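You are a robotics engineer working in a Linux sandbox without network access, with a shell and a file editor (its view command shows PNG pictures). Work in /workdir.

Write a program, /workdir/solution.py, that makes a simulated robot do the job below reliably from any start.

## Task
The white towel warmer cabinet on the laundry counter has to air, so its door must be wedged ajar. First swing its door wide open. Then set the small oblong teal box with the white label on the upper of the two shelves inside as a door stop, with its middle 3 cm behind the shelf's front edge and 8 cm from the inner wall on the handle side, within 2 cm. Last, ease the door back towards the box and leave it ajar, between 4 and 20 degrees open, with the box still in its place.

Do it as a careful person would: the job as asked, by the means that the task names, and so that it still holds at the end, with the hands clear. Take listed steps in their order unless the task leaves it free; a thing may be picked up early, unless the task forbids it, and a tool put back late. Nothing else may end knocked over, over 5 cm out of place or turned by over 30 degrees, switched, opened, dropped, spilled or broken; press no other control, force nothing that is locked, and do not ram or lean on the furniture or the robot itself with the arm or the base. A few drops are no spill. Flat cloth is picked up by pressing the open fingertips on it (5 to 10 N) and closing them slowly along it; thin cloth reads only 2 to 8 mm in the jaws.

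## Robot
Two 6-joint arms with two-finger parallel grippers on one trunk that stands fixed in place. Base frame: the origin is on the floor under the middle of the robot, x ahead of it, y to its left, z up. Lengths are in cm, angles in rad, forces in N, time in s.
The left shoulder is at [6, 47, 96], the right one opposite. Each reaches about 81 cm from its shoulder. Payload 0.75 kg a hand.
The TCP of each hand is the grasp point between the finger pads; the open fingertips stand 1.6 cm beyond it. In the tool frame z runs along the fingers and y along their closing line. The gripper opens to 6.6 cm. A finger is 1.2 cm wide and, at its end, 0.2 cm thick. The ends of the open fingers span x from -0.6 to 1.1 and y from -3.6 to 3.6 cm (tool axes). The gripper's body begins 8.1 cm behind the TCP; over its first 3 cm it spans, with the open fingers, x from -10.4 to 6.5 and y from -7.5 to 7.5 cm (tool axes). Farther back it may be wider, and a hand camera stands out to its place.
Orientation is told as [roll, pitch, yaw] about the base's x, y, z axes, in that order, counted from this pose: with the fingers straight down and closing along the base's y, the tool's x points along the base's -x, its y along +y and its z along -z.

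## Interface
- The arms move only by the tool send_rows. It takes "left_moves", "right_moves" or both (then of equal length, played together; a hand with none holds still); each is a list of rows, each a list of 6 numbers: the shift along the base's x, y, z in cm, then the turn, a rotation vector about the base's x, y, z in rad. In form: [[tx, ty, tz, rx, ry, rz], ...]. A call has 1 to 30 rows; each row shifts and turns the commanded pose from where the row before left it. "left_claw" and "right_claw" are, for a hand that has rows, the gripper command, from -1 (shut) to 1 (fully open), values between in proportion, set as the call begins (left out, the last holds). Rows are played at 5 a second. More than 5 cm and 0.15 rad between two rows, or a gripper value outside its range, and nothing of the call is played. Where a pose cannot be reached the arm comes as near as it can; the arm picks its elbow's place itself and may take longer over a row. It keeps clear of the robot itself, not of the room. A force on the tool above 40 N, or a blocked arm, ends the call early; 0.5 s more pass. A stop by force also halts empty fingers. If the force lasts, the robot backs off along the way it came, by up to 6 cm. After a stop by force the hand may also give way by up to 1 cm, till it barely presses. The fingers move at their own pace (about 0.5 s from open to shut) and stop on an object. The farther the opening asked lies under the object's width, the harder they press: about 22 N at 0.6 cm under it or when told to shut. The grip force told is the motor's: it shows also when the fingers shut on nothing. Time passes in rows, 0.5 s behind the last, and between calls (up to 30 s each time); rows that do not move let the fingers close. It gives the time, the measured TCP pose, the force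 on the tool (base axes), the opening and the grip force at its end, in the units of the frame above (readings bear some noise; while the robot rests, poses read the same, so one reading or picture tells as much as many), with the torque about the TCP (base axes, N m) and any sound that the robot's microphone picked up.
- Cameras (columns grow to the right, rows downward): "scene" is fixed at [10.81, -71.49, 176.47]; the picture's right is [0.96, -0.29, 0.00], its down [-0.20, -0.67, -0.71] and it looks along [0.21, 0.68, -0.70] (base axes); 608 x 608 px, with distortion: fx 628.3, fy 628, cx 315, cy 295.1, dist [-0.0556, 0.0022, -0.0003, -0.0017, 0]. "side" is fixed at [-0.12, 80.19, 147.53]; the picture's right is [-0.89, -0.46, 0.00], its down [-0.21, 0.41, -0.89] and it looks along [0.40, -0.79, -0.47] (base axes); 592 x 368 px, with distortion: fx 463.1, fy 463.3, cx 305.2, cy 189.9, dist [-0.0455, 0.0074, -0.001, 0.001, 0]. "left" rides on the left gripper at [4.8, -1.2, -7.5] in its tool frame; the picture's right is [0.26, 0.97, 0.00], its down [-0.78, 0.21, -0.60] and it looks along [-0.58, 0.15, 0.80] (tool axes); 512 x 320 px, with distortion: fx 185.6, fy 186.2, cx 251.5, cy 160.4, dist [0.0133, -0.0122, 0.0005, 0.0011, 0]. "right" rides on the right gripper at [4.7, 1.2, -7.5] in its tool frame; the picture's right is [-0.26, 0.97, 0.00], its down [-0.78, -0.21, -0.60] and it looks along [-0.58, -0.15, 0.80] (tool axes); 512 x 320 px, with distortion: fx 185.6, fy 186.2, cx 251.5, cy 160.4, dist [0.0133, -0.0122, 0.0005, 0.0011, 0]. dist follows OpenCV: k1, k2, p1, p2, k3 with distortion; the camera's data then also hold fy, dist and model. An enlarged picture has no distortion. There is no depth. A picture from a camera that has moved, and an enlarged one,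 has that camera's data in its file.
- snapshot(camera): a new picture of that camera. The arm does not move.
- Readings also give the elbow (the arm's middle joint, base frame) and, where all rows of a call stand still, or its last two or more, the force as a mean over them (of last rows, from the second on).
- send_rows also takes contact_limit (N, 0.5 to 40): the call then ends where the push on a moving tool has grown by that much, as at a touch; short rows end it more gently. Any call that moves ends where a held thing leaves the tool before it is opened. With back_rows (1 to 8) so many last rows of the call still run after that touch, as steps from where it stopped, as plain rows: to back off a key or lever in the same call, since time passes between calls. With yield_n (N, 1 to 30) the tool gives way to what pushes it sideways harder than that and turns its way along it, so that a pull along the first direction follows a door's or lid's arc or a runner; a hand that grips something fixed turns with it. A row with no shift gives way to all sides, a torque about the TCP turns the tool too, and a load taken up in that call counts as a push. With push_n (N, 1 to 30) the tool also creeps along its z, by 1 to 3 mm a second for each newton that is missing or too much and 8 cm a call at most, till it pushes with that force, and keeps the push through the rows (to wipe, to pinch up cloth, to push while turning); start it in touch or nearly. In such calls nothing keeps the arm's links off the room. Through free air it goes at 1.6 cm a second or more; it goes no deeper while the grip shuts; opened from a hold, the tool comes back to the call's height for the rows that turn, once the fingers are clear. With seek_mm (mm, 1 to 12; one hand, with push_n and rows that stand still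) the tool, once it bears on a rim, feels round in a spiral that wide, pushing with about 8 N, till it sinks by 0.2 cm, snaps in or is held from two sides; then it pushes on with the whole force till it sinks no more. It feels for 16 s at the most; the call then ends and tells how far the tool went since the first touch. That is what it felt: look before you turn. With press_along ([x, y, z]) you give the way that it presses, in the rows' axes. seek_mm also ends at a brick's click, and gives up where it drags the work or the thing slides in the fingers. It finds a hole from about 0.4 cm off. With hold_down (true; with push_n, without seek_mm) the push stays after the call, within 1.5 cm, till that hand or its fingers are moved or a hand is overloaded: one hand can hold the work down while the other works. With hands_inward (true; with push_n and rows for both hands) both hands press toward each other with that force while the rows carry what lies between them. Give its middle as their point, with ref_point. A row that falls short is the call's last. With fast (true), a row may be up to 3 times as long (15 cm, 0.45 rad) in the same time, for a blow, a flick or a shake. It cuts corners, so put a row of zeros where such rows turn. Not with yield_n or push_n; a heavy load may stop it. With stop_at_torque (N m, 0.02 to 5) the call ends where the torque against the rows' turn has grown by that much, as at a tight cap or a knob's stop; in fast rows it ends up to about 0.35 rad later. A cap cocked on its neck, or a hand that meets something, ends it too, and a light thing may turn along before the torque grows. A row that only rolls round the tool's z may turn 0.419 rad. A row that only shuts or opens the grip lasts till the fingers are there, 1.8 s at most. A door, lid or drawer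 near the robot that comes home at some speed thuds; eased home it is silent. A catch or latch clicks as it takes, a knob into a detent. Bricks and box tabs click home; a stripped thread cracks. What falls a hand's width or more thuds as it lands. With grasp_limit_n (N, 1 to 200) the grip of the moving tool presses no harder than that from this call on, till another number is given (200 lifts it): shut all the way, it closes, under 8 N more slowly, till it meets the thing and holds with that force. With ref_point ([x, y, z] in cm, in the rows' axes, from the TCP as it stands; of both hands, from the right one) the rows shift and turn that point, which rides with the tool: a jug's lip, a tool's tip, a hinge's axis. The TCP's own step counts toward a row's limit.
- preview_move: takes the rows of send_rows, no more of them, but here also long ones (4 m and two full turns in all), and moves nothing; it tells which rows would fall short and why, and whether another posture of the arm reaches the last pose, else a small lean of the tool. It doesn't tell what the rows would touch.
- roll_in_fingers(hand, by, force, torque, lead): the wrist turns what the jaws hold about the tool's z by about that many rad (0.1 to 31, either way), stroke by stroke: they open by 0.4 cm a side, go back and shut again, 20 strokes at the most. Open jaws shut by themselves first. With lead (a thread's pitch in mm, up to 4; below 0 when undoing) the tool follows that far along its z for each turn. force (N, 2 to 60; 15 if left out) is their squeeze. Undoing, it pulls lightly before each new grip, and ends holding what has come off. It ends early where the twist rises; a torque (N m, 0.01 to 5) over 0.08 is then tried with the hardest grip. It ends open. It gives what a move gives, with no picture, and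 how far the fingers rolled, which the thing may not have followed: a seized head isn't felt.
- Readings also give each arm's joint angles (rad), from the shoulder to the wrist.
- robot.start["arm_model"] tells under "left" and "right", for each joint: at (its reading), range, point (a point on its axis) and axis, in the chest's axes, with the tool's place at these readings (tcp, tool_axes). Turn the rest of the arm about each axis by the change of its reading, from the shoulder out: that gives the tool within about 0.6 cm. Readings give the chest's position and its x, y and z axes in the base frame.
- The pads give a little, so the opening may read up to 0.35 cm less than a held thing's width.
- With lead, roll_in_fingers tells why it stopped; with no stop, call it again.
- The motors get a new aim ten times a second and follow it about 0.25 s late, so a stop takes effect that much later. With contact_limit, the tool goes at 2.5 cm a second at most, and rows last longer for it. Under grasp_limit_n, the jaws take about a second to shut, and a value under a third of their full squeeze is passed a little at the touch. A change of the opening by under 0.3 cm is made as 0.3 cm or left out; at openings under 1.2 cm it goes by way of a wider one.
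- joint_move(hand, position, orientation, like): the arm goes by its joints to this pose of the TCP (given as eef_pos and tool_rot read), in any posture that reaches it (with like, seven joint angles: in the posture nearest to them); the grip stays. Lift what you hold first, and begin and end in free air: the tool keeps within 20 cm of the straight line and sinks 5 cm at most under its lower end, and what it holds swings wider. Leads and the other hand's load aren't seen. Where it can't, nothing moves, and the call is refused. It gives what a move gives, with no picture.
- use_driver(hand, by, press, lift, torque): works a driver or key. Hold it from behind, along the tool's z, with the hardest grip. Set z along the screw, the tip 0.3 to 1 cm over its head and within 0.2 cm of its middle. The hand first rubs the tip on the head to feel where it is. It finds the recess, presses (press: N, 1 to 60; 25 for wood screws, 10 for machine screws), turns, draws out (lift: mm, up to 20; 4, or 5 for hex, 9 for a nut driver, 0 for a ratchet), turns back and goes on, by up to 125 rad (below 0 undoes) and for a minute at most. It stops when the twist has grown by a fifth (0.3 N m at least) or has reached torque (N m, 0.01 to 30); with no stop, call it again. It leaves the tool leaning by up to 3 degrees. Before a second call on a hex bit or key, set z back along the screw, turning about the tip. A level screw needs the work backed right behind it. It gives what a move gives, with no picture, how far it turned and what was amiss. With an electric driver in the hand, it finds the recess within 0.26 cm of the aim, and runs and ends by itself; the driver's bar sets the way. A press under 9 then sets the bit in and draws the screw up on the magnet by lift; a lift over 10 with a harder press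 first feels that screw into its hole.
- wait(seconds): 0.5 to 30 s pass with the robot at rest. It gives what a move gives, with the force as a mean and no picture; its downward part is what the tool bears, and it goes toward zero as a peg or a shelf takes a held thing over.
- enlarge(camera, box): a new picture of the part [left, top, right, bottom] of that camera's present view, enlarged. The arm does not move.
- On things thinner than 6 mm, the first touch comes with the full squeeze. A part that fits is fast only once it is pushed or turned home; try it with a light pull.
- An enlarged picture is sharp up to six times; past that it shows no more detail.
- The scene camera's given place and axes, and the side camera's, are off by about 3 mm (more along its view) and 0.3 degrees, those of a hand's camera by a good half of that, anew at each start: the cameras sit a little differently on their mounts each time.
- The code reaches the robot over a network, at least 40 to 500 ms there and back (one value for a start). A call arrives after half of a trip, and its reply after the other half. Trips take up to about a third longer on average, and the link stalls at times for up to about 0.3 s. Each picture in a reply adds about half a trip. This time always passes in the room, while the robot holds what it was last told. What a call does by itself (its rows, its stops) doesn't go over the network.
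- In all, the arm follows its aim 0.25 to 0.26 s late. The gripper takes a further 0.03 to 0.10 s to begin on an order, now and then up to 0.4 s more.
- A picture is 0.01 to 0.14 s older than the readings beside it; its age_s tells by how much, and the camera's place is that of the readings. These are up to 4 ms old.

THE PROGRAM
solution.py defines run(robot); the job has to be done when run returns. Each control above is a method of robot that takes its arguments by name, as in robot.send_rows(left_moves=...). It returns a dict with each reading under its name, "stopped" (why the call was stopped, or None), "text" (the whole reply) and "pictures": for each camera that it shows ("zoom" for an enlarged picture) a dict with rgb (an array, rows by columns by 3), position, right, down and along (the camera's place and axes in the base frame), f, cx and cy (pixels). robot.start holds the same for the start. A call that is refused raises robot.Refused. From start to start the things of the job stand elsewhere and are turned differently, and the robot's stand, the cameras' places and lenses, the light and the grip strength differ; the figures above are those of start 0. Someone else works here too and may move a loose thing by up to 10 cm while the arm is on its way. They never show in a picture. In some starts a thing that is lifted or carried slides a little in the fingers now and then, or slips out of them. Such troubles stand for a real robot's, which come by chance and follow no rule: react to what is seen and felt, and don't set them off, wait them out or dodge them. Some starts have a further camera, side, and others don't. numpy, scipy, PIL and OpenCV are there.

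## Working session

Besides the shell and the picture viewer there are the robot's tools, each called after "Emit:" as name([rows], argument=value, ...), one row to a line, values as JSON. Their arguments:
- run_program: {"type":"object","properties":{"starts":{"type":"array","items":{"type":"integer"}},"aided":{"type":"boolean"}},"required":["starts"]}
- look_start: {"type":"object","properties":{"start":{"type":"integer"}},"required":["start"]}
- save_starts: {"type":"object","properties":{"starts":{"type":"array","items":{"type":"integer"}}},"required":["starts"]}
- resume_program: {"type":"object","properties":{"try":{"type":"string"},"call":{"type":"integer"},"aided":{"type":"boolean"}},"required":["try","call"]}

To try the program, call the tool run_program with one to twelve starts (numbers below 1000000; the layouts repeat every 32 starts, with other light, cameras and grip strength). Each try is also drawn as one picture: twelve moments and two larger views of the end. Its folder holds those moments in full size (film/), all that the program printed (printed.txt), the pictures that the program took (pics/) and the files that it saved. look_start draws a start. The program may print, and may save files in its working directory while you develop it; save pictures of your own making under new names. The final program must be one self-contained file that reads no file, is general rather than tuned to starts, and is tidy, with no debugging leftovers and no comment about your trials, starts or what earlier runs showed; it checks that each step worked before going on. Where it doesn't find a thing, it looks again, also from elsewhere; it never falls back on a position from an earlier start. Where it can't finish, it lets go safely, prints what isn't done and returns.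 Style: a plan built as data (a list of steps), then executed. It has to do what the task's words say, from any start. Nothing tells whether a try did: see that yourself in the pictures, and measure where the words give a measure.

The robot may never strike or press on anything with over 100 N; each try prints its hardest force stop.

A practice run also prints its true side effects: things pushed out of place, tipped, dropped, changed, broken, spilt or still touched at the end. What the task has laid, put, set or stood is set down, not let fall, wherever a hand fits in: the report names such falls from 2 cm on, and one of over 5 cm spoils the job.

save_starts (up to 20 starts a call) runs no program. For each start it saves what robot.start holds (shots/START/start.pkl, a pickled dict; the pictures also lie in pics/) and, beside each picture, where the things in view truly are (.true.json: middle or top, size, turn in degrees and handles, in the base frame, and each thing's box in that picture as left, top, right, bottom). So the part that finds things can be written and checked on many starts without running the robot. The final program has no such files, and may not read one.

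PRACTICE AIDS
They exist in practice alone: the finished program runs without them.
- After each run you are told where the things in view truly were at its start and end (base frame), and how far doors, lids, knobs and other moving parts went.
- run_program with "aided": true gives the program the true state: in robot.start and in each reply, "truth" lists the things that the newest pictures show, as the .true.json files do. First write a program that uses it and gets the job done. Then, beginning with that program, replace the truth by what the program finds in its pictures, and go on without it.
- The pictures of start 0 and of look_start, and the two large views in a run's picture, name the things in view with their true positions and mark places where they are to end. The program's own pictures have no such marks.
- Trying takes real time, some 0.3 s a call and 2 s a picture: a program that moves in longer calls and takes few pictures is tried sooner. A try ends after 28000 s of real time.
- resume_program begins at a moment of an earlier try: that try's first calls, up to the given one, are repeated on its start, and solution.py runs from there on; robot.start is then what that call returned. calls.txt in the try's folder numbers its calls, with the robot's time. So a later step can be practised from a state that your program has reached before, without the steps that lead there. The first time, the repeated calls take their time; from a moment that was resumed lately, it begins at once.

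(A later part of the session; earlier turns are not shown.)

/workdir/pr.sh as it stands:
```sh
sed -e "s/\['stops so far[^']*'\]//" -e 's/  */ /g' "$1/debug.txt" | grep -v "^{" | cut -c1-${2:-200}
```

Emit:
run_program(starts=[6111,6185,6023,6047,6079,6176,6304,6181,6015,6087,6245,6311], aided=true)

```text
start 6111: the program ran to its end; ended at 229 s after 93 calls; force stops 0; side effects: none; picture: runs/042_start6111/film.png
truly, at the start (base frame, cm): towel warmer door middle [61.3, 23.9, 100.9], turned to 0.0 degrees (shut 0.0, open 110.0); slide box middle [43.2, -2.6, 83.7], turned -90.0 degrees
truly, at the end (base frame, cm): towel warmer door middle [57.6, 24.0, 100.9], turned to 10.3 degrees (shut 0.0, open 110.0); slide box middle [66.7, 13.6, 103.5], turned -89.0 degrees; top towel warmer shelf top [75.8, 24.0, 100.8], turned -90.0 degrees; wrapped soap middle [60.0, -20.0, 82.4], turned -180.0 degrees; dish cloth middle [77.1, 23.8, 115.1], its own corners [[67.7, 33.7, 115.1], [67.1, 14.9, 115.1], [86.0, 14.3, 115.2], [86.5, 33.0, 115.2]], 100% lying open; towel warmer switch middle [61.4, 9.0, 84.4], turned to -7.0 degrees (shut -7.0, open 7.0); towel warmer plug middle [93.8, -4.0, 101.0], turned -90.0 degrees; towel warmer cord middle [91.4, -2.6, 88.0]
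truly, parts that move: towel warmer door turns from 0 (shut) to 110 (open) degrees: 0 at the start, 0 to 96.1 on the way, 10.3 at the end; towel warmer switch turns from -7 (shut) to 7 (open) degrees: -7 at the start, -7 to -7 on the way, -7 at the end; cleaning top drawer slides from 0 (shut) to 360 (open) mm: 0 at the start, 0 to 0 on the way, 0 at the end

start 6185: the program ran to its end; ended at 322 s after 152 calls; force stops 0; side effects: none; picture: runs/042_start6185/film.png
truly, at the start (base frame, cm): towel warmer door middle [61.3, 23.9, 100.9], turned to 0.0 degrees (shut 0.0, open 110.0); slide box middle [45.7, -2.8, 83.7], turned -90.0 degrees
truly, at the end (base frame, cm): towel warmer door middle [57.5, 24.0, 100.9], turned to 10.6 degrees (shut 0.0, open 110.0); slide box middle [66.7, 14.1, 103.5], turned -90.0 degrees; top towel warmer shelf top [75.8, 24.0, 100.8], turned -90.0 degrees; dish cloth middle [77.1, 23.8, 115.1], its own corners [[67.7, 33.7, 115.1], [67.1, 14.9, 115.1], [86.0, 14.3, 115.2], [86.5, 33.0, 115.2]], 100% lying open
truly, parts that move: towel warmer door turns from 0 (shut) to 110 (open) degrees: 0 at the start, 0 to 95.6 on the way, 10.6 at the end; towel warmer switch turns from -7 (shut) to 7 (open) degrees: -7 at the start, -7 to -7 on the way, -7 at the end; cleaning top drawer slides from 0 (shut) to 360 (open) mm: 0 at the start, 0 to 0 on the way, 0 at the end
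did not work: pick up the box
did not work: pick up the box
did not work: set the box on the upper shelf

start 6023: the program ran to its end; ended at 215 s after 95 calls; force stops 0; side effects: none; picture: runs/042_start6023/film.png
truly, at the start (base frame, cm): towel warmer door middle [61.3, 23.9, 100.9], turned to 0.0 degrees (shut 0.0, open 110.0); slide box middle [44.8, -2.2, 83.7], turned -90.0 degrees
truly, at the end (base frame, cm): towel warmer door middle [57.4, 24.0, 100.9], turned to 10.7 degrees (shut 0.0, open 110.0); slide box middle [66.8, 14.1, 103.5], turned -88.0 degrees; top towel warmer shelf top [75.8, 24.0, 100.8], turned -90.0 degrees; dish cloth middle [77.1, 23.8, 115.1], its own corners [[67.7, 33.7, 115.1], [67.1, 14.9, 115.1], [86.0, 14.3, 115.2], [86.5, 33.0, 115.2]], 100% lying open
truly, parts that move: towel warmer door turns from 0 (shut) to 110 (open) degrees: 0 at the start, 0 to 95.9 on the way, 10.7 at the end; towel warmer switch turns from -7 (shut) to 7 (open) degrees: -7 at the start, -7 to -7 on the way, -7 at the end; cleaning top drawer slides from 0 (shut) to 360 (open) mm: 0 at the start, 0 to 0 on the way, 0 at the end

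start 6047: the program ran to its end; ended at 274 s after 141 calls; force stops 0; side effects: slide box tipped; picture: runs/042_start6047/film.png
truly, at the start (base frame, cm): towel warmer door middle [61.3, 23.9, 100.9], turned to 0.0 degrees (shut 0.0, open 110.0); slide box middle [43.2, -2.6, 83.7], turned -90.0 degrees
truly, at the end (base frame, cm): towel warmer door middle [57.6, 24.0, 100.9], turned to 10.3 degrees (shut 0.0, open 110.0); slide box middle [66.8, 13.5, 103.5], turned 90.0 degrees; top towel warmer shelf top [75.8, 24.0, 100.8], turned -90.0 degrees; dish cloth middle [77.1, 23.8, 115.1], its own corners [[67.7, 33.7, 115.1], [67.1, 14.9, 115.1], [86.0, 14.3, 115.2], [86.5, 33.0, 115.2]], 100% lying open
truly, parts that move: towel warmer door turns from 0 (shut) to 110 (open) degrees: 0 at the start, 0 to 96.1 on the way, 10.3 at the end; towel warmer switch turns from -7 (shut) to 7 (open) degrees: -7 at the start, -7 to -7 on the way, -7 at the end; cleaning top drawer slides from 0 (shut) to 360 (open) mm: 0 at the start, 0 to 0 on the way, 0 at the end
did not work: set the box on the upper shelf
did not work: set the box on the upper shelf

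start 6079: the program ran to its end; ended at 310 s after 143 calls; force stops 0; side effects: none; picture: runs/042_start6079/film.png
truly, at the start (base frame, cm): towel warmer door middle [61.3, 23.9, 100.9], turned to 0.0 degrees (shut 0.0, open 110.0); slide box middle [43.2, -2.6, 83.7], turned -90.0 degrees
truly, at the end (base frame, cm): towel warmer door middle [57.4, 24.0, 100.9], turned to 10.8 degrees (shut 0.0, open 110.0); slide box middle [67.0, 14.1, 103.5], turned -91.0 degrees; top towel warmer shelf top [75.8, 24.0, 100.8], turned -90.0 degrees; dish cloth middle [77.1, 23.8, 115.1], its own corners [[67.7, 33.7, 115.1], [67.1, 14.9, 115.1], [86.0, 14.3, 115.2], [86.5, 33.0, 115.2]], 100% lying open
truly, parts that move: towel warmer door turns from 0 (shut) to 110 (open) degrees: 0 at the start, 0 to 96.7 on the way, 10.8 at the end; towel warmer switch turns from -7 (shut) to 7 (open) degrees: -7 at the start, -7 to -7 on the way, -7 at the end; cleaning top drawer slides from 0 (shut) to 360 (open) mm: 0 at the start, 0 to 0 on the way, 0 at the end
did not work: pick up the box
did not work: set the box on the upper shelf
did not work: pick up the box

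start 6176: the program ran to its end; ended at 202 s after 94 calls; force stops 0; side effects: none; picture: runs/042_start6176/film.png
truly, at the start (base frame, cm): towel warmer door middle [61.3, 23.9, 100.9], turned to 0.0 degrees (shut 0.0, open 110.0); slide box middle [44.0, -0.8, 83.7], turned -90.0 degrees
truly, at the end (base frame, cm): towel warmer door middle [57.3, 24.0, 100.9], turned to 11.1 degrees (shut 0.0, open 110.0); slide box middle [66.9, 13.7, 103.5], turned -90.0 degrees; top towel warmer shelf top [75.8, 24.0, 100.8], turned -90.0 degrees; dish cloth middle [77.1, 23.8, 115.1], its own corners [[67.7, 33.7, 115.1], [67.1, 14.9, 115.1], [86.0, 14.3, 115.2], [86.5, 33.0, 115.2]], 100% lying open
truly, parts that move: towel warmer door turns from 0 (shut) to 110 (open) degrees: 0 at the start, 0 to 96.1 on the way, 11.1 at the end; towel warmer switch turns from -7 (shut) to 7 (open) degrees: -7 at the start, -7 to -7 on the way, -7 at the end; cleaning top drawer slides from 0 (shut) to 360 (open) mm: 0 at the start, 0 to 0 on the way, 0 at the end

start 6304: the program ran to its end; ended at 210 s after 93 calls; force stops 0; side effects: none; picture: runs/042_start6304/film.png
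truly, at the start (base frame, cm): towel warmer door middle [61.3, 23.9, 100.9], turned to 0.0 degrees (shut 0.0, open 110.0); slide box middle [44.0, -0.8, 83.7], turned -90.0 degrees
truly, at the end (base frame, cm): towel warmer door middle [57.4, 24.0, 100.9], turned to 10.7 degrees (shut 0.0, open 110.0); slide box middle [67.1, 14.1, 103.5], turned -90.0 degrees; top towel warmer shelf top [75.8, 24.0, 100.8], turned -90.0 degrees; dish cloth middle [77.1, 23.8, 115.1], its own corners [[67.7, 33.7, 115.1], [67.1, 14.9, 115.1], [86.0, 14.3, 115.2], [86.5, 33.0, 115.2]], 100% lying open
truly, parts that move: towel warmer door turns from 0 (shut) to 110 (open) degrees: 0 at the start, 0 to 96.8 on the way, 10.7 at the end; towel warmer switch turns from -7 (shut) to 7 (open) degrees: -7 at the start, -7 to -7 on the way, -7 at the end; cleaning top drawer slides from 0 (shut) to 360 (open) mm: 0 at the start, 0 to 0 on the way, 0 at the end

start 6181: the program ran to its end; ended at 209 s after 94 calls; force stops 0; side effects: none; picture: runs/042_start6181/film.png
truly, at the start (base frame, cm): towel warmer door middle [61.3, 23.9, 100.9], turned to 0.0 degrees (shut 0.0, open 110.0); slide box middle [45.7, -3.4, 83.7], turned -90.0 degrees
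truly, at the end (base frame, cm): towel warmer door middle [57.1, 24.0, 100.9], turned to 11.5 degrees (shut 0.0, open 110.0); slide box middle [66.9, 13.8, 103.5], turned -90.0 degrees; top towel warmer shelf top [75.8, 24.0, 100.8], turned -90.0 degrees; dish cloth middle [77.1, 23.8, 115.1], its own corners [[67.7, 33.7, 115.1], [67.1, 14.9, 115.1], [86.0, 14.3, 115.2], [86.5, 33.0, 115.2]], 100% lying open
truly, parts that move: towel warmer door turns from 0 (shut) to 110 (open) degrees: 0 at the start, 0 to 96.2 on the way, 11.5 at the end; towel warmer switch turns from -7 (shut) to 7 (open) degrees: -7 at the start, -7 to -7 on the way, -7 at the end; cleaning top drawer slides from 0 (shut) to 360 (open) mm: 0 at the start, 0 to 0 on the way, 0 at the end

start 6015: the program ran to its end; ended at 171 s after 83 calls; force stops 0; side effects: none; picture: runs/042_start6015/film.png
truly, at the start (base frame, cm): towel warmer door middle [61.3, 23.9, 100.9], turned to 0.0 degrees (shut 0.0, open 110.0); slide box middle [43.2, -2.6, 83.7], turned -90.0 degrees
truly, at the end (base frame, cm): towel warmer door middle [58.0, 23.9, 100.9], turned to 9.1 degrees (shut 0.0, open 110.0); slide box middle [67.0, 13.9, 103.5], turned -90.0 degrees; top towel warmer shelf top [75.8, 24.0, 100.8], turned -90.0 degrees; dish cloth middle [77.1, 23.8, 115.1], its own corners [[67.7, 33.7, 115.1], [67.1, 14.9, 115.1], [86.0, 14.3, 115.2], [86.5, 33.0, 115.2]], 100% lying open
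truly, parts that move: towel warmer door turns from 0 (shut) to 110 (open) degrees: 0 at the start, 0 to 95.1 on the way, 9.1 at the end; towel warmer switch turns from -7 (shut) to 7 (open) degrees: -7 at the start, -7 to -7 on the way, -7 at the end; cleaning top drawer slides from 0 (shut) to 360 (open) mm: 0 at the start, 0 to 0 on the way, 0 at the end

start 6087: the program ran to its end; ended at 190 s after 96 calls; force stops 0; side effects: none; picture: runs/042_start6087/film.png
truly, at the start (base frame, cm): towel warmer door middle [61.3, 23.9, 100.9], turned to 0.0 degrees (shut 0.0, open 110.0); slide box middle [44.8, -2.2, 83.7], turned -90.0 degrees
truly, at the end (base frame, cm): towel warmer door middle [57.5, 24.0, 100.9], turned to 10.4 degrees (shut 0.0, open 110.0); slide box middle [67.1, 13.9, 103.5], turned -90.0 degrees; top towel warmer shelf top [75.8, 24.0, 100.8], turned -90.0 degrees; towel warmer switch middle [61.4, 9.0, 84.4], turned to -7.0 degrees (shut -7.0, open 7.0); wrapped soap middle [60.0, -23.9, 82.4], turned -180.0 degrees; dish cloth middle [77.1, 23.8, 115.1], its own corners [[67.7, 33.7, 115.1], [67.1, 14.9, 115.1], [86.0, 14.3, 115.2], [86.5, 33.0, 115.2]], 100% lying open; towel warmer plug middle [93.8, -4.0, 101.0], turned -90.0 degrees
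truly, parts that move: towel warmer door turns from 0 (shut) to 110 (open) degrees: 0 at the start, 0 to 96.3 on the way, 10.4 at the end; towel warmer switch turns from -7 (shut) to 7 (open) degrees: -7 at the start, -7 to -7 on the way, -7 at the end; cleaning top drawer slides from 0 (shut) to 360 (open) mm: 0 at the start, 0 to 0 on the way, 0 at the end
did not work: set the box on the upper shelf

start 6245: the program ran to its end; ended at 181 s after 89 calls; force stops 0; side effects: none; picture: runs/042_start6245/film.png
truly, at the start (base frame, cm): towel warmer door middle [61.3, 23.9, 100.9], turned to 0.0 degrees (shut 0.0, open 110.0); slide box middle [45.7, -3.4, 83.7], turned -90.0 degrees
truly, at the end (base frame, cm): towel warmer door middle [57.4, 24.0, 100.9], turned to 10.7 degrees (shut 0.0, open 110.0); slide box middle [66.7, 13.8, 103.5], turned -89.0 degrees; top towel warmer shelf top [75.8, 24.0, 100.8], turned -90.0 degrees; dish cloth middle [77.1, 23.8, 115.1], its own corners [[67.7, 33.7, 115.1], [67.1, 14.9, 115.1], [86.0, 14.3, 115.2], [86.5, 33.0, 115.2]], 100% lying open
truly, parts that move: towel warmer door turns from 0 (shut) to 110 (open) degrees: 0 at the start, 0 to 96.6 on the way, 10.7 at the end; towel warmer switch turns from -7 (shut) to 7 (open) degrees: -7 at the start, -7 to -7 on the way, -7 at the end; cleaning top drawer slides from 0 (shut) to 360 (open) mm: 0 at the start, 0 to 0 on the way, 0 at the end

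start 6311: the program ran to its end; ended at 250 s after 117 calls; force stops 0; side effects: none; picture: runs/042_start6311/film.png
truly, at the start (base frame, cm): towel warmer door middle [61.3, 23.9, 100.9], turned to 0.0 degrees (shut 0.0, open 110.0); slide box middle [44.8, -2.2, 83.7], turned -90.0 degrees
truly, at the end (base frame, cm): towel warmer door middle [57.3, 24.0, 100.9], turned to 10.9 degrees (shut 0.0, open 110.0); slide box middle [67.1, 14.0, 103.5], turned -89.0 degrees; top towel warmer shelf top [75.8, 24.0, 100.8], turned -90.0 degrees; dish cloth middle [77.1, 23.8, 115.1], its own corners [[67.7, 33.7, 115.1], [67.1, 14.9, 115.1], [86.0, 14.3, 115.2], [86.5, 33.0, 115.2]], 100% lying open
truly, parts that move: towel warmer door turns from 0 (shut) to 110 (open) degrees: 0 at the start, 0 to 96.8 on the way, 10.9 at the end; towel warmer switch turns from -7 (shut) to 7 (open) degrees: -7 at the start, -7 to -7 on the way, -7 at the end; cleaning top drawer slides from 0 (shut) to 360 (open) mm: 0 at the start, 0 to 0 on the way, 0 at the end
did not work: set the box on the upper shelf
```

```bash
cd /workdir; python rstat.py runs/042_*; for s in 6047; do echo == $s; sh pr.sh runs/042_start$s 230 | awk '/done: find the box/{f=1} f{print} /done: set the box/{exit}' | grep -v "^ look"; done; for s in 6185 6079 6087 6311; do echo == $s; sh pr.sh runs/042_start$s 200 | grep -B3 -A2 "did not" | grep -v "^ look\|door #"; done
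```

```text
042_start6015 NOSIDE cab ('226', '226') doorlead 34.0 derr 1.2 look 81 box [52, 66] sb 0 held [25, 45, 50] F 26 #55 l3.5>96 l2.5>11 cpu 45
042_start6023 side cab ('281', '281') doorlead 35.0 derr 0.4 look 75 box [60, 60] sb 140 held [25, 41, 41] F 29 #15 l3.5>96 l2.7>11 cpu 74
042_start6047 side cab ('254', '254') doorlead 51.0 derr 1.2 look 6 box [39, 60] sb 19 held [21, 21, 21] F 30 #15 l3.5>96 l2.2>11 cpu 76
042_start6079 side cab ('307', '307') doorlead 37.0 derr 1.2 look 59 box [42, 47] sb 91 held [17, 19, 47] F 25 #15 l3.5>96 l2.8>11 cpu 89
042_start6087 NOSIDE cab ('246', '246') doorlead 22.0 derr 0.4 look 69 box [39, 59] sb 15 held [23, 24, 49] F 31 #70 l3.5>96 l2.9>11 cpu 46
042_start6111 side cab ('224', '224') doorlead 33.0 derr 1.2 look 67 box [41, 64] sb 90 held [24, 48, 50] F 26 #14 l3.5>96 l2.7>11 cpu 50
042_start6176 side cab ('298', '298') doorlead 62.0 derr 0.4 look 70 box [41, 63] sb 139 held [24, 50, 50] F 28 #16 l3.5>96 l3.1>11 cpu 62
042_start6181 side cab ('360', '360') doorlead 73.0 derr 0.7 look 76 box [43, 64] sb 129 held [23, 42, 44] F 32 #15 l3.5>96 l2.9>11 cpu 53
042_start6185 side cab ('315', '315') doorlead 50.0 derr 0.9 look 40 box [30, 64] sb 139 held [12, 20, 22] F 29 #117 l3.5>96 l2.6>11 cpu 94
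042_start6245 side cab ('295', '295') doorlead 72.0 derr 0.9 look 79 box [44, 67] sb 227 held [25, 50, 50] F 30 #57 l3.5>96 l2.8>11 cpu 42
042_start6304 side cab ('265', '265') doorlead 24.0 derr 0.8 look 69 box [43, 63] sb 151 held [26, 46, 46] F 25 #8 l3.5>96 l2.9>11 cpu 54
042_start6311 side cab ('309', '309') doorlead 46.0 derr 1.0 look 76 box [41, 42] sb 56 held [23, 24, 30] F 30 #12 l3.5>96 l2.8>11 cpu 57
== 6047
done: find the box
 plan pick 2.3 left [-3.6 -0. -0.2] dip 35
 #46 t100 l 7 [27.4 -2.8 91.7] F [ 1 -1 4] w 6.6 0.1 [ 1.5 0.6 1.4 -1. 1.2 1.9] 
 box #47 [43.92 -2.84 83.22] yaw -1.1 pitch -0.6 merit 87 traced 0.98 ([43.2, -2.6, 83.7], -90.0, 0)
 #48 t102 l 6 [31.3 -2.8 87.8] F [-4 16 4] w 6.6 0.0 [ 1.4 0.7 1.4 -1.1 1.1 1.9] 
 box #49 [43.99 -2.64 83.27] yaw -1.0 pitch -0.5 merit 73 traced 1.00 ([43.2, -2.6, 83.7], -90.0, 0)
 #50 t105 l 4 [34. -3. 86.4] F [-5 16 4] w 6.6 0.1 [ 1.3 0.8 1.3 -1.1 1.1 1.9] 
 box #51 [44.03 -2.62 83.46] yaw -0.8 pitch -0.4 merit 62 traced 1.00 ([43.2, -2.6, 83.7], -90.0, 0)
 #52 t108 l 5 [36.5 -3.2 84.8] F [-5 12 4] w 6.6 0.1 [ 1.3 0.8 1.3 -1.2 1. 1.9] 
 #53 t110 l 5 [38.7 -3.3 83.1] F [-7 16 6] w 6.6 0.1 [ 1.3 0.9 1.3 -1.2 1. 1.9] 
 #54 t112 l 6 [38.7 -3.4 83.1] F [-4 15 5] w 5.55 32.9 [ 1.3 0.9 1.3 -1.2 1. 1.9] 
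 held #55 [-3.55 0. -0.41] dip 35.0 -> [43.97 -2.82 83.56] yaw -1.0 pitch -0.4 merit 21 ([43.3, -2.9, 83.8], -88.0, 0)
 #56 t114 l 5 [38.6 -3.1 84.5] F [ 1 -1 -8] w 5.67 0.5 [ 1.3 0.8 1.2 -1.1 1. 1.8] 
 held #57 [-3.59 -0. 0.99] dip 35.7 -> [43.89 -2.45 83.53] yaw -1.0 pitch -0.2 merit 40 ([43.3, -2.7, 83.8], -91.0, 0)
done: pick up the box
 #58 t118 l 15 [43.3 3.2 95. ] F [-2 4 -1] w 0.0 25.7 [ 1.1 0.5 1.4 -1.1 0.9 1.7] ['stopped in row 7 (left hand): the held thing left the tool; the commanded pose is now the measured one']
did not work: set the box on the upper shelf
 door #60 96.0 lead 124 expected 96.0 true 96.1
 search box #60 (array([46.25, -0.01, 83.67]), 5, 0) merit 19 ([46.0, 1.1, 83.7], -95.0, 0)
 #61 t122 l 6 [ 35. 2. 103.9] F [-4 8 -5] w 0.0 25.7 [ 1.1 0.5 1. -0.3 1.5 1.1] 
 #62 t124 l 6 [ 35. 2. 103.9] F [ 1 -4 2] w 6.6 0.0 [ 1.1 0.5 1. -0.3 1.5 1.1] 
 door #65 96.0 lead 127 expected 96.0 true 96.1
 search box #65 (array([46.71, 1.17, 83.6 ]), -5, 0) merit 138 ([46.0, 1.1, 83.7], -95.0, 0)
done: find the box
 plan pick 2.3 left [-3.6 -0. -0.2] dip 35
 #66 t131 l 7 [29.9 2. 92.8] F [ 0 -2 5] w 6.6 0.1 [ 1.4 0.4 1.7 -1.1 1. 1.9] 
 box #67 [47.03 1.11 83.41] yaw -4.8 pitch -0.2 merit 91 traced 0.98 ([46.0, 1.1, 83.7], -95.0, 0)
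 #68 t135 l 7 [34.4 1.6 87.3] F [-4 12 4] w 6.6 0.1 [ 1.3 0.6 1.6 -1.2 0.9 2. ] 
 box #69 [47.01 1.13 83.63] yaw -5.0 pitch -0.3 merit 67 traced 0.98 ([46.0, 1.1, 83.7], -95.0, 0)
 #70 t137 l 3 [36.9 1.3 86.4] F [-5 12 5] w 6.6 0.0 [ 1.2 0.6 1.6 -1.3 0.9 2. ] 
 box #71 [46.95 1.19 83.77] yaw -5.1 pitch -0.3 merit 62 traced 1.00 ([46.0, 1.1, 83.7], -95.0, 0)
 #72 t140 l 5 [38.9 1.1 84.8] F [-5 12 5] w 6.6 0.0 [ 1.2 0.7 1.6 -1.3 0.9 2. ] 
 #73 t142 l 5 [41.5 0.9 83.2] F [-7 13 6] w 6.6 0.1 [ 1.2 0.8 1.5 -1.3 0.8 2. ] 
 #74 t144 l 6 [41.5 0.8 83.2] F [-6 14 5] w 5.53 33.5 [ 1.2 0.8 1.5 -1.3 0.8 2. ] 
 held #75 [-3.44 0. -0.32] dip 34.9 -> [46.89 1.14 83.94] yaw -5.1 pitch -0.3 merit 21 ([46.1, 0.9, 83.8], -94.0, 0)
 #76 t146 l 5 [41.4 1. 84.6] F [ 0 0 -10] w 5.53 33.2 [ 1.2 0.7 1.5 -1.2 0.8 1.8] 
 held #77 [-3.48 -0. -0.31] dip 35.9 -> [46.83 1.35 85.23] yaw -5.4 pitch 0.3 merit 56 ([46.0, 1.1, 85.0], -94.0, 3)
done: pick up the box
 #78 t149 l 13 [46.2 7.2 97.6] F [ 3 -4 2] w 0.0 23.9 [ 1. 0.4 1.5 -1.1 0.8 1.6] ['stopped in row 8 (left hand): the held thing left the tool; the commanded pose is now the measured one']
did not work: set the box on the upper shelf
 door #80 96.0 lead 119 expected 96.0 true 96.1
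 search box #80 (array([46.47, 5.26, 86.39]), -81, -90) merit 62 ([46.6, 5.9, 86.5], -74.0, 90)
 #81 t153 l 6 [ 35. 2.1 104.6] F [-9 20 -8] w 0.0 23.6 [ 1.1 0.5 1. -0.4 1.5 1.1] 
 #82 t156 l 6 [ 34.9 2. 104.7] F [0 1 2] w 6.6 0.2 [ 1.1 0.5 1. -0.4 1.5 1.1] 
 door #85 96.0 lead 126 expected 96.0 true 96.1
 search box #85 (array([47.32, 6.04, 86.54]), -8, -89) merit 172 ([46.6, 5.9, 86.5], -74.0, 90)
done: find the box
 plan pick 2.5 left [-3. -0. -0.2] dip 30
 #86 t165 l 15 [ 36.8 2.6 102.9] F [-7 13 -5] w 6.6 0.0 [ 1.1 0.5 1. -0.4 1.5 -0.4] 
 #87 t169 l 15 [ 38.9 3.5 101.5] F [ 0 -2 5] w 6.6 0.0 [ 1.1 0.6 1. -0.5 1.5 -1.8] 
 box #88 [47.8 6.56 86.66] yaw 139.8 pitch 89.3 merit 78 traced 1.00 ([46.6, 5.9, 86.5], -74.0, 90)
 #89 t172 l 6 [42.1 4.5 97.4] F [ 2 -3 5] w 6.6 0.0 [ 1. 0.6 1. -0.5 1.4 -1.8] 
 box #90 [47.72 6.51 86.65] yaw 141.3 pitch 89.1 merit 60 traced 1.00 ([46.6, 5.9, 86.5], -74.0, 90)
 #91 t174 l 3 [43.5 5. 94.9] F [ 1 -2 5] w 6.6 0.1 [ 1. 0.6 1.1 -0.5 1.3 -1.8] 
 box #92 [47.78 6.47 86.64] yaw 140.9 pitch 89.1 merit 39 traced 1.00 ([46.6, 5.9, 86.5], -74.0, 90)
 #93 t177 l 6 [44.9 5.4 92. ] F [-6 9 1] w 6.6 0.1 [ 1. 0.7 1.1 -0.5 1.2 -1.8] 
 #94 t178 l 5 [46.4 5.8 89.5] F [-10 11 2] w 6.6 0.0 [ 1. 0.7 1.1 -0.5 1.2 -1.8] 
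 #95 t180 l 6 [46.6 5.8 89.4] F [-5 6 3] w 5.53 32.7 [ 1. 0.7 1.1 -0.5 1.2 -1.8] 
 held #96 [-2.58 0. -0.5 ] dip 30.2 -> [47.49 6.39 87.04] yaw 151.5 pitch 88.5 merit 21 ([46.6, 6.1, 86.5], -74.0, 90)
 #97 t182 l 5 [46.5 5.9 91.4] F [-4 6 -8] w 5.53 32.9 [ 1. 0.7 1. -0.5 1.3 -1.8] 
 held #98 [-2.63 0. -0.49] dip 30.3 -> [47.37 6.66 88.98] yaw 134.9 pitch 86.7 merit 63 ([46.5, 6.4, 88.5], -74.0, 90)
done: pick up the box
 #99 t187 l 14 [49.8 13.5 98.6] F [ 15 -18 -1] w 5.53 32.3 [ 0.9 0.6 1.2 -0.8 1.3 -0.8] 
 #100 t191 l 14 [ 48.9 12.9 102.7] F [ 12 -17 -1] w 5.53 33.1 [ 1. 0.4 1.4 -1. 1.1 0.4] 
 #101 t194 l 13 [ 50.2 12.6 104.8] F [ 1 -2 -8] w 5.53 32.7 [ 0.9 0.3 1.5 -1. 0.9 1.3] 
 #102 t195 l 3 [ 49.9 12.8 105.8] F [ 11 -16 -1] w 5.53 33.5 [ 0.9 0.3 1.6 -1.1 0.8 1.5] 
 #103 t196 l 1 [ 49.8 13.2 105.3] F [ 11 -14 -2] w 5.53 33.5 [ 0.9 0.3 1.6 -1.1 0.8 1.5] 
 held #104 [-2.53 -0. -0.42] dip 30.6 -> [ 53.94 14.06 105.88] yaw -0.2 pitch -0.8 merit 60 ([53.4, 13.7, 105.6], 91.0, 179)
 #105 t200 l 14 [ 63.1 13.4 106.8] F [-18 15 -6] w 5.53 32.7 [ 0.7 0.6 1. -0.8 0.8 1.1] 
 held #106 [-2.55 -0. -0.39] dip 29.9 -> [ 67.04 14.31 107.15] yaw -0.1 pitch -0.0 merit 54 ([66.5, 13.9, 106.9], 91.0, 178)
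 #107 t202 l 2 [ 63.5 13.4 105.6] F [-7 6 2] w 5.53 32.3 [ 0.7 0.6 1. -0.9 0.8 1.1] 
 #108 t204 l 2 [ 63.4 13.1 104.4] F [ 2 -2 4] w 5.53 32.6 [ 0.7 0.6 1.1 -0.9 0.7 1.1] 
 held #109 [-2.52 -0. -0.38] dip 29.6 -> [ 67.33 13.98 104.78] yaw -0.2 pitch 0.1 merit 52 ([66.8, 13.6, 104.5], 91.0, 179)
 #110 t206 l 2 [ 63.4 13. 103.4] F [ 2 -2 7] w 5.53 32.1 [ 0.7 0.6 1.1 -1. 0.7 1.2] 
 #111 t206 l 1 [ 63.4 13. 103.3] F [-4 2 6] w 5.53 32.4 [ 0.7 0.6 1.1 -1. 0.7 1.2] 
 #112 t209 l 6 [ 63.4 13. 103.4] F [-6 6 -2] w 6.6 0.0 [ 0.7 0.6 1.1 -1. 0.7 1.2] 
 #113 t212 l 10 [ 55.8 12.5 104.7] F [ 16 -14 0] w 6.6 0.1 [ 0.8 0.4 1.3 -1. 0.8 1.3] 
 #114 t214 l 4 [ 55.4 13.1 107.2] F [ 2 -2 -6] w 6.6 0.0 [ 0.8 0.4 1.4 -1. 0.8 1.3] 
done: set the box on the upper shelf
== 6185
 box #45 [45.82 -3.1 84.04] yaw -0.5 pitch -0.1 merit 30 traced 0.47 ([45.3, -8.6, 83.7], -89.0, 0)
 #46 t120 l 5 [30.1 -2.7 87.6] F [ 4 -20 -7] w 6.59 0.0 [ 1.4 0.8 1.4 -1.1 1.2 2. ] 
did not work: pick up the box
 search box #48 (array([45.09, -8.85, 83.51]), 1, 0) merit 243 ([45.3, -8.7, 83.7], -89.0, 0)
--
 #68 t157 r 1 [44.2 -9.6 85.2] F [-5 -7 4] w 5.55 26.4 [ 1. 0.6 1.7 -1.1 0.7 1.8] 
 #69 t159 r 6 [44.3 -9.5 85.3] F [1 1 0] w 6.59 0.1 [ 1. 0.6 1.7 -1.1 0.7 1.8] 
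 #70 t162 r 9 [37.8 -9.6 89.8] F [ 7 14 -6] w 6.59 0.1 [ 1.1 0.4 1.8 -1. 0.8 1.7] 
did not work: pick up the box
 search box #72 (array([44.46, -8.78, 83.49]), 2, 0) merit 139 ([44.5, -8.7, 83.7], -89.0, 0)
--
 #92 t193 r 1 [45.6 0.5 83.4] F [ 2 8 11] w 5.55 26.2 [ 1.1 0.9 1.1 -0.9 0.9 1.6] 
 #93 t195 r 6 [45.4 0.3 82.6] F [-1 0 5] w 6.59 0.1 [ 1.1 0.9 1.1 -0.8 0.9 1.6] 
 #94 t197 r 9 [39.1 0.1 86.4] F [ 9 20 -7] w 6.59 0.0 [ 1.2 0.7 1.3 -0.8 1. 1.6] 
did not work: set the box on the upper shelf
 search box #96 (array([46.06, 0.71, 83.53]), -178, 1) merit 167 ([46.2, 0.8, 83.7], -89.0, 0)
== 6079
 #51 t119 l 6 [40.3 -2.8 83.3] F [-7 15 5] w 0.0 18.4 [ 1.2 0.9 1.3 -1.3 1. 2. ] 
 #52 t122 l 6 [40.3 -2.7 83.3] F [-1 3 1] w 6.6 0.1 [ 1.2 0.9 1.3 -1.3 1. 2. ] 
 #53 t126 l 13 [28. -3.5 88.5] F [ 2 -9 -7] w 6.6 0.1 [ 1.5 0.8 1.3 -1.1 1.3 2. ] 
did not work: pick up the box
 search box #55 (array([49.4 , -2.14, 83.55]), 26, 0) merit 91 ([48.8, -2.6, 83.7], -64.0, 0)
--
 #77 t164 r 2 [45.6 2. 83.8] F [3 3 3] w 5.54 23.0 [ 1.1 0.9 1.1 -0.9 0.9 1.6] 
 #78 t166 r 6 [45.6 2. 83.7] F [2 4 3] w 6.6 0.1 [ 1.1 0.9 1.1 -0.9 0.9 1.6] 
 #79 t169 r 10 [39.5 1.9 88.2] F [ 9 18 -6] w 6.6 0.0 [ 1.2 0.7 1.2 -0.9 1. 1.7] 
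did not work: set the box on the upper shelf
 search box #81 (array([46.49, 1. , 83.56]), 180, 0) merit 100 ([46.1, 0.6, 83.7], -91.0, 0)
--
 box #89 [46.84 -0.99 84.12] yaw -0.7 pitch -0.2 merit 47 traced 0.59 ([46.6, -7.3, 83.7], -93.0, 0)
 #90 t193 l 9 [31.2 0.2 89.8] F [ 4 -16 -6] w 6.6 0.1 [ 1.4 0.6 1.5 -1.1 1.1 1.9] 
did not work: pick up the box
 search box #92 (array([46.89, -7.04, 83.59]), 178, 0) merit 115 ([46.6, -7.3, 83.7], -93.0, 0)
== 6087
 held #48 [-2.84 -0. -0.44] dip 31.3 -> [44.53 -2.62 85.09] yaw -2.0 pitch -1.0 merit 49 ([44.7, -2.2, 84.9], -90.0, 2)
done: pick up the box
 #49 t94 l 14 [46. 4.4 92.9] F [ 1 -1 0] w 0.0 25.6 [ 1.1 0.6 1.4 -1.2 0.9 1.8] ['stopped in row 6 (left hand): the held thing left the tool; the commanded pose is now the measured one']
did not work: set the box on the upper shelf
 search box #50 (array([47.56, 0.62, 83.65]), -4, 0) merit 88 ([47.9, 1.0, 83.7], -94.0, 0)
== 6311
 #62 t133 l 13 [43.6 1.8 87. ] F [ 2 -2 0] w 5.51 30.4 [ 1.2 0.8 1.4 -1.4 1. 2. ] ["stopped in row 12 (left hand): the force on the tool changed by as much as was asked; the commanded pose now lies on
 #63 t135 l 6 [43.6 1.8 87. ] F [ 2 -6 -1] w 6.59 0.1 [ 1.2 0.8 1.4 -1.3 1. 2. ] 
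 #64 t138 l 10 [35.7 1.8 90.1] F [ 6 -18 -7] w 6.59 0.0 [ 1.3 0.6 1.6 -1.3 1.1 2. ] 
did not work: set the box on the upper shelf
 search box #66 (array([45.97, 0.8 , 83.92]), -3, -1) merit 127 ([45.5, 0.7, 83.7], -93.0, 0)
```

```bash
cd /workdir; for d in runs/0*; do [ -f $d/debug.txt ] || continue; grep -q "def hook" $d/solution.py && continue; echo $d; done > nat.txt; wc -l nat.txt; for d in $(cat nat.txt); do sh pr.sh $d 400 | awk -v d=$d '/left the tool/{a=substr($0,1,60); match($0,/row [0-9]+/); a=a " " substr($0,RSTART,RLENGTH)} a&&/search box/{match($0,/merit.*/); print d,a,substr($0,RSTART); a=""}'; done; echo; for d in $(cat nat.txt); do sh pr.sh $d 400 | awk -v d=$d '/ w 5\.[0-9]+ [0-9]\.[0-9] /{print d,substr($0,1,70)}'; done; sh pr.sh runs/042_start6311 200 | awk '/done: find the box/{f=1} f{print} /did not work/{exit}' | grep -v "^ look"
```

```text
110 nat.txt
runs/016_start26  #46 t95 r 13 [ 45.6 -20.6 94.6] F [-2 -3 -1] w 0.0 24.8 [ 0 row 6 merit 129 ([46.3, -22.1, 83.7], -96.0, 0)
runs/017_start5  #46 t97 l 15 [47.7 6.1 99.5] F [-2 6 -1] w 0.0 20.8 [ 1. 0. row 10 merit 141 ([42.4, 0.6, 83.7], -77.0, 0)
runs/018_start13  #48 t99 r 15 [ 42.9 -19.2 94. ] F [0 0 1] w 0.0 23.1 [ 0.9  row 7 merit 251 ([45.9, -23.8, 83.7], -96.0, 0)
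runs/025_start2038  #49 t91 l 14 [ 50.2 9.1 100.9] F [ 3 -3 0] w 0.0 20.1 [ 1.  row 11 merit 185 ([46.3, 1.7, 83.7], -99.0, 0)
runs/025_start2038  #94 t166 l 14 [44.1 5. 93. ] F [ 1 -1 0] w 0.0 19.3 [ 1.1 0 row 5 merit 185 ([43.2, 2.2, 83.7], -87.0, 0)
runs/041_start6057  #50 t89 l 14 [46.7 5.6 95.7] F [-1 4 1] w 0.0 23.8 [ 1. 0.5 row 8 merit 174 ([48.7, 3.1, 83.7], -95.0, 0)
runs/042_start6047  #58 t118 l 15 [43.3 3.2 95. ] F [-2 4 -1] w 0.0 25.7 [ 1.1  row 7 merit 19 ([46.0, 1.1, 83.7], -95.0, 0)
runs/042_start6047  #78 t149 l 13 [46.2 7.2 97.6] F [ 3 -4 2] w 0.0 23.9 [ 1. 0 row 8 merit 62 ([46.6, 5.9, 86.5], -74.0, 90)
runs/042_start6087  #49 t94 l 14 [46. 4.4 92.9] F [ 1 -1 0] w 0.0 25.6 [ 1.1 0. row 6 merit 88 ([47.9, 1.0, 83.7], -94.0, 0)

runs/017_start5  #44 t92 l 5 [42.6 -3.8 85. ] F [ 8 -18 -9] w 5.68 0.5 [ 1.2 0.9 1.1 -
runs/042_start6047  #56 t114 l 5 [38.6 -3.1 84.5] F [ 1 -1 -8] w 5.67 0.5 [ 1.3 0.8 1.2 -
runs/042_start6185  #61 t149 r 4 [44.9 -9.7 85. ] F [ 2 4 -8] w 5.66 0.0 [ 1. 0.6 1.6 -1.
done: find the box
 plan pick 2.5 left [-3. -0. -0.2] dip 30
 #44 t96 l 7 [30.4 -1. 90.8] F [ 2 -3 5] w 6.55 0.1 [ 1.4 0.6 1.4 -1.1 1.2 2. ] 
 box #45 [45.56 -2.68 83.52] yaw -0.7 pitch -0.8 merit 83 traced 1.00 ([44.8, -2.2, 83.7], -90.0, 0)
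 #46 t100 l 6 [34.4 -1. 87.2] F [-5 18 4] w 6.55 0.0 [ 1.3 0.8 1.4 -1.2 1.2 2. ] 
 box #47 [45.6 -2.58 83.6 ] yaw -1.9 pitch -0.8 merit 63 traced 0.98 ([44.8, -2.2, 83.7], -90.0, 0)
 #48 t104 l 4 [37.2 -1.2 86.1] F [-6 16 5] w 6.55 0.0 [ 1.3 0.8 1.4 -1.2 1.1 2. ] 
 box #49 [45.56 -2.41 83.52] yaw -1.6 pitch -0.8 merit 41 traced 1.00 ([44.8, -2.2, 83.7], -90.0, 0)
 #50 t107 l 6 [39.9 -1.3 84.6] F [-8 18 6] w 6.55 0.2 [ 1.2 0.8 1.3 -1.3 1. 2. ] 
 #51 t109 l 6 [42.6 -1.3 83.1] F [-9 18 6] w 6.55 0.0 [ 1.2 0.9 1.3 -1.3 1. 2. ] 
 #52 t111 l 6 [42.6 -1.4 83. ] F [-7 14 4] w 5.55 30.4 [ 1.2 0.9 1.3 -1.3 1. 2. ] 
 held #53 [-2.72 -0. -0.42] dip 29.7 -> [45.27 -2.45 83.69] yaw -1.6 pitch -0.5 merit 23 ([44.8, -2.3, 83.8], -90.0, 0)
 #54 t114 l 4 [42.5 -1.2 84.3] F [ 5 -10 -11] w 5.55 29.5 [ 1.2 0.9 1.3 -1.2 1. 1.9] 
 held #55 [-2.72 -0. -0.42] dip 30.0 -> [45.14 -2.35 84.95] yaw -2.0 pitch 0.3 merit 60 ([44.7, -2.1, 85.0], -90.0, 2)
done: pick up the box
 #56 t119 l 14 [ 51.6 13.8 105.4] F [ 0 -1 -9] w 5.55 30.1 [ 0.9 0.3 1.5 -1. 0.9 1.4] 
 #57 t120 l 1 [ 51.2 14.5 105.8] F [ 13 -17 0] w 5.55 30.1 [ 0.9 0.3 1.5 -1.1 0.8 1.4] 
 #58 t121 l 1 [ 51.1 14.6 105.5] F [ 12 -16 -1] w 5.55 30.4 [ 0.9 0.3 1.5 -1.1 0.8 1.4] 
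 held #59 [-4.66 -0. -0.56] dip 30.4 -> [ 55.83 13.82 106.35] yaw -0.2 pitch -0.7 merit 30 ([53.1, 13.8, 102.3], -92.0, 2)
 held #60 [-4.64 -0. -0.57] dip 30.3 -> [ 55.81 13.82 106.35] yaw -0.2 pitch -0.6 merit 30 ([53.1, 13.8, 102.3], -92.0, 2)
 #61 t128 l 10 [43.3 2.4 95.3] F [-7 19 -1] w 5.55 30.2 [ 1.1 0.6 1.4 -1.2 1. 1.8] 
 #62 t133 l 13 [43.6 1.8 87. ] F [ 2 -2 0] w 5.51 30.4 [ 1.2 0.8 1.4 -1.4 1. 2. ] ["stopped in row 12 (left hand): the force on the tool changed by as much as was asked; the commanded pose now lies on
 #63 t135 l 6 [43.6 1.8 87. ] F [ 2 -6 -1] w 6.59 0.1 [ 1.2 0.8 1.4 -1.3 1. 2. ] 
 #64 t138 l 10 [35.7 1.8 90.1] F [ 6 -18 -7] w 6.59 0.0 [ 1.3 0.6 1.6 -1.3 1.1 2. ] 
did not work: set the box on the upper shelf
```

```bash
cd /workdir; ls; wc -l src/*; cat mklib.sh mkdev.sh
```

```text
build.sh
dev.py
ed.py
hd.py
lib.py
mkdev.sh
mklib.sh
mont.py
nat.txt
o1.py
o2.py
o3.py
o4.py
o5.py
o6.py
o7.py
o8.py
pics
pr.sh
q1.py
q2.py
q3.py
q4.py
r1.py
r2.py
r2.txt
r3.py
r4.py
r4a.txt
r4b.txt
r5.py
r6.done
r6.log
r6.py
r6a.txt
r6b.txt
rstat.py
runs
shots
show.py
showlog.py
sim.py
solution.py
src
src_bak1
src_bak2
src_bak3
src_bak4
start0
summ.py
t1.py
t10.py
t11.py
t12.py
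t13.py
t14.py
t15.py
t16.py
t17.py
t18.py
t19.py
t2.py
t20.py
t3.py
t4.py
t5.py
t6.py
t7.py
t8.py
t9.py
v
vis.py
   46 src/a_head.py
   88 src/b_geom.py
  157 src/c_arm.py
  229 src/d_plan.py
  454 src/e_see.py
  124 src/f_rig.py
  412 src/g_job.py
   69 src/x_dev.py
   23 src/x_drop.py
   21 src/x_end.py
   73 src/x_exp.py
   34 src/x_held.py
   21 src/x_slide.py
 1751 total
cd /workdir; cat src/a_head.py src/b_geom.py src/c_arm.py src/d_plan.py src/e_see.py src/f_rig.py src/g_job.py > lib.py
cd /workdir; sh mklib.sh; (cat lib.py; echo; echo "NO_SIDE=${1:-0}"; cat src/x_dev.py; echo; [ -n "$2" ] && cat src/$2) > solution.py; python -c "import ast;ast.parse(open('solution.py').read())"
```

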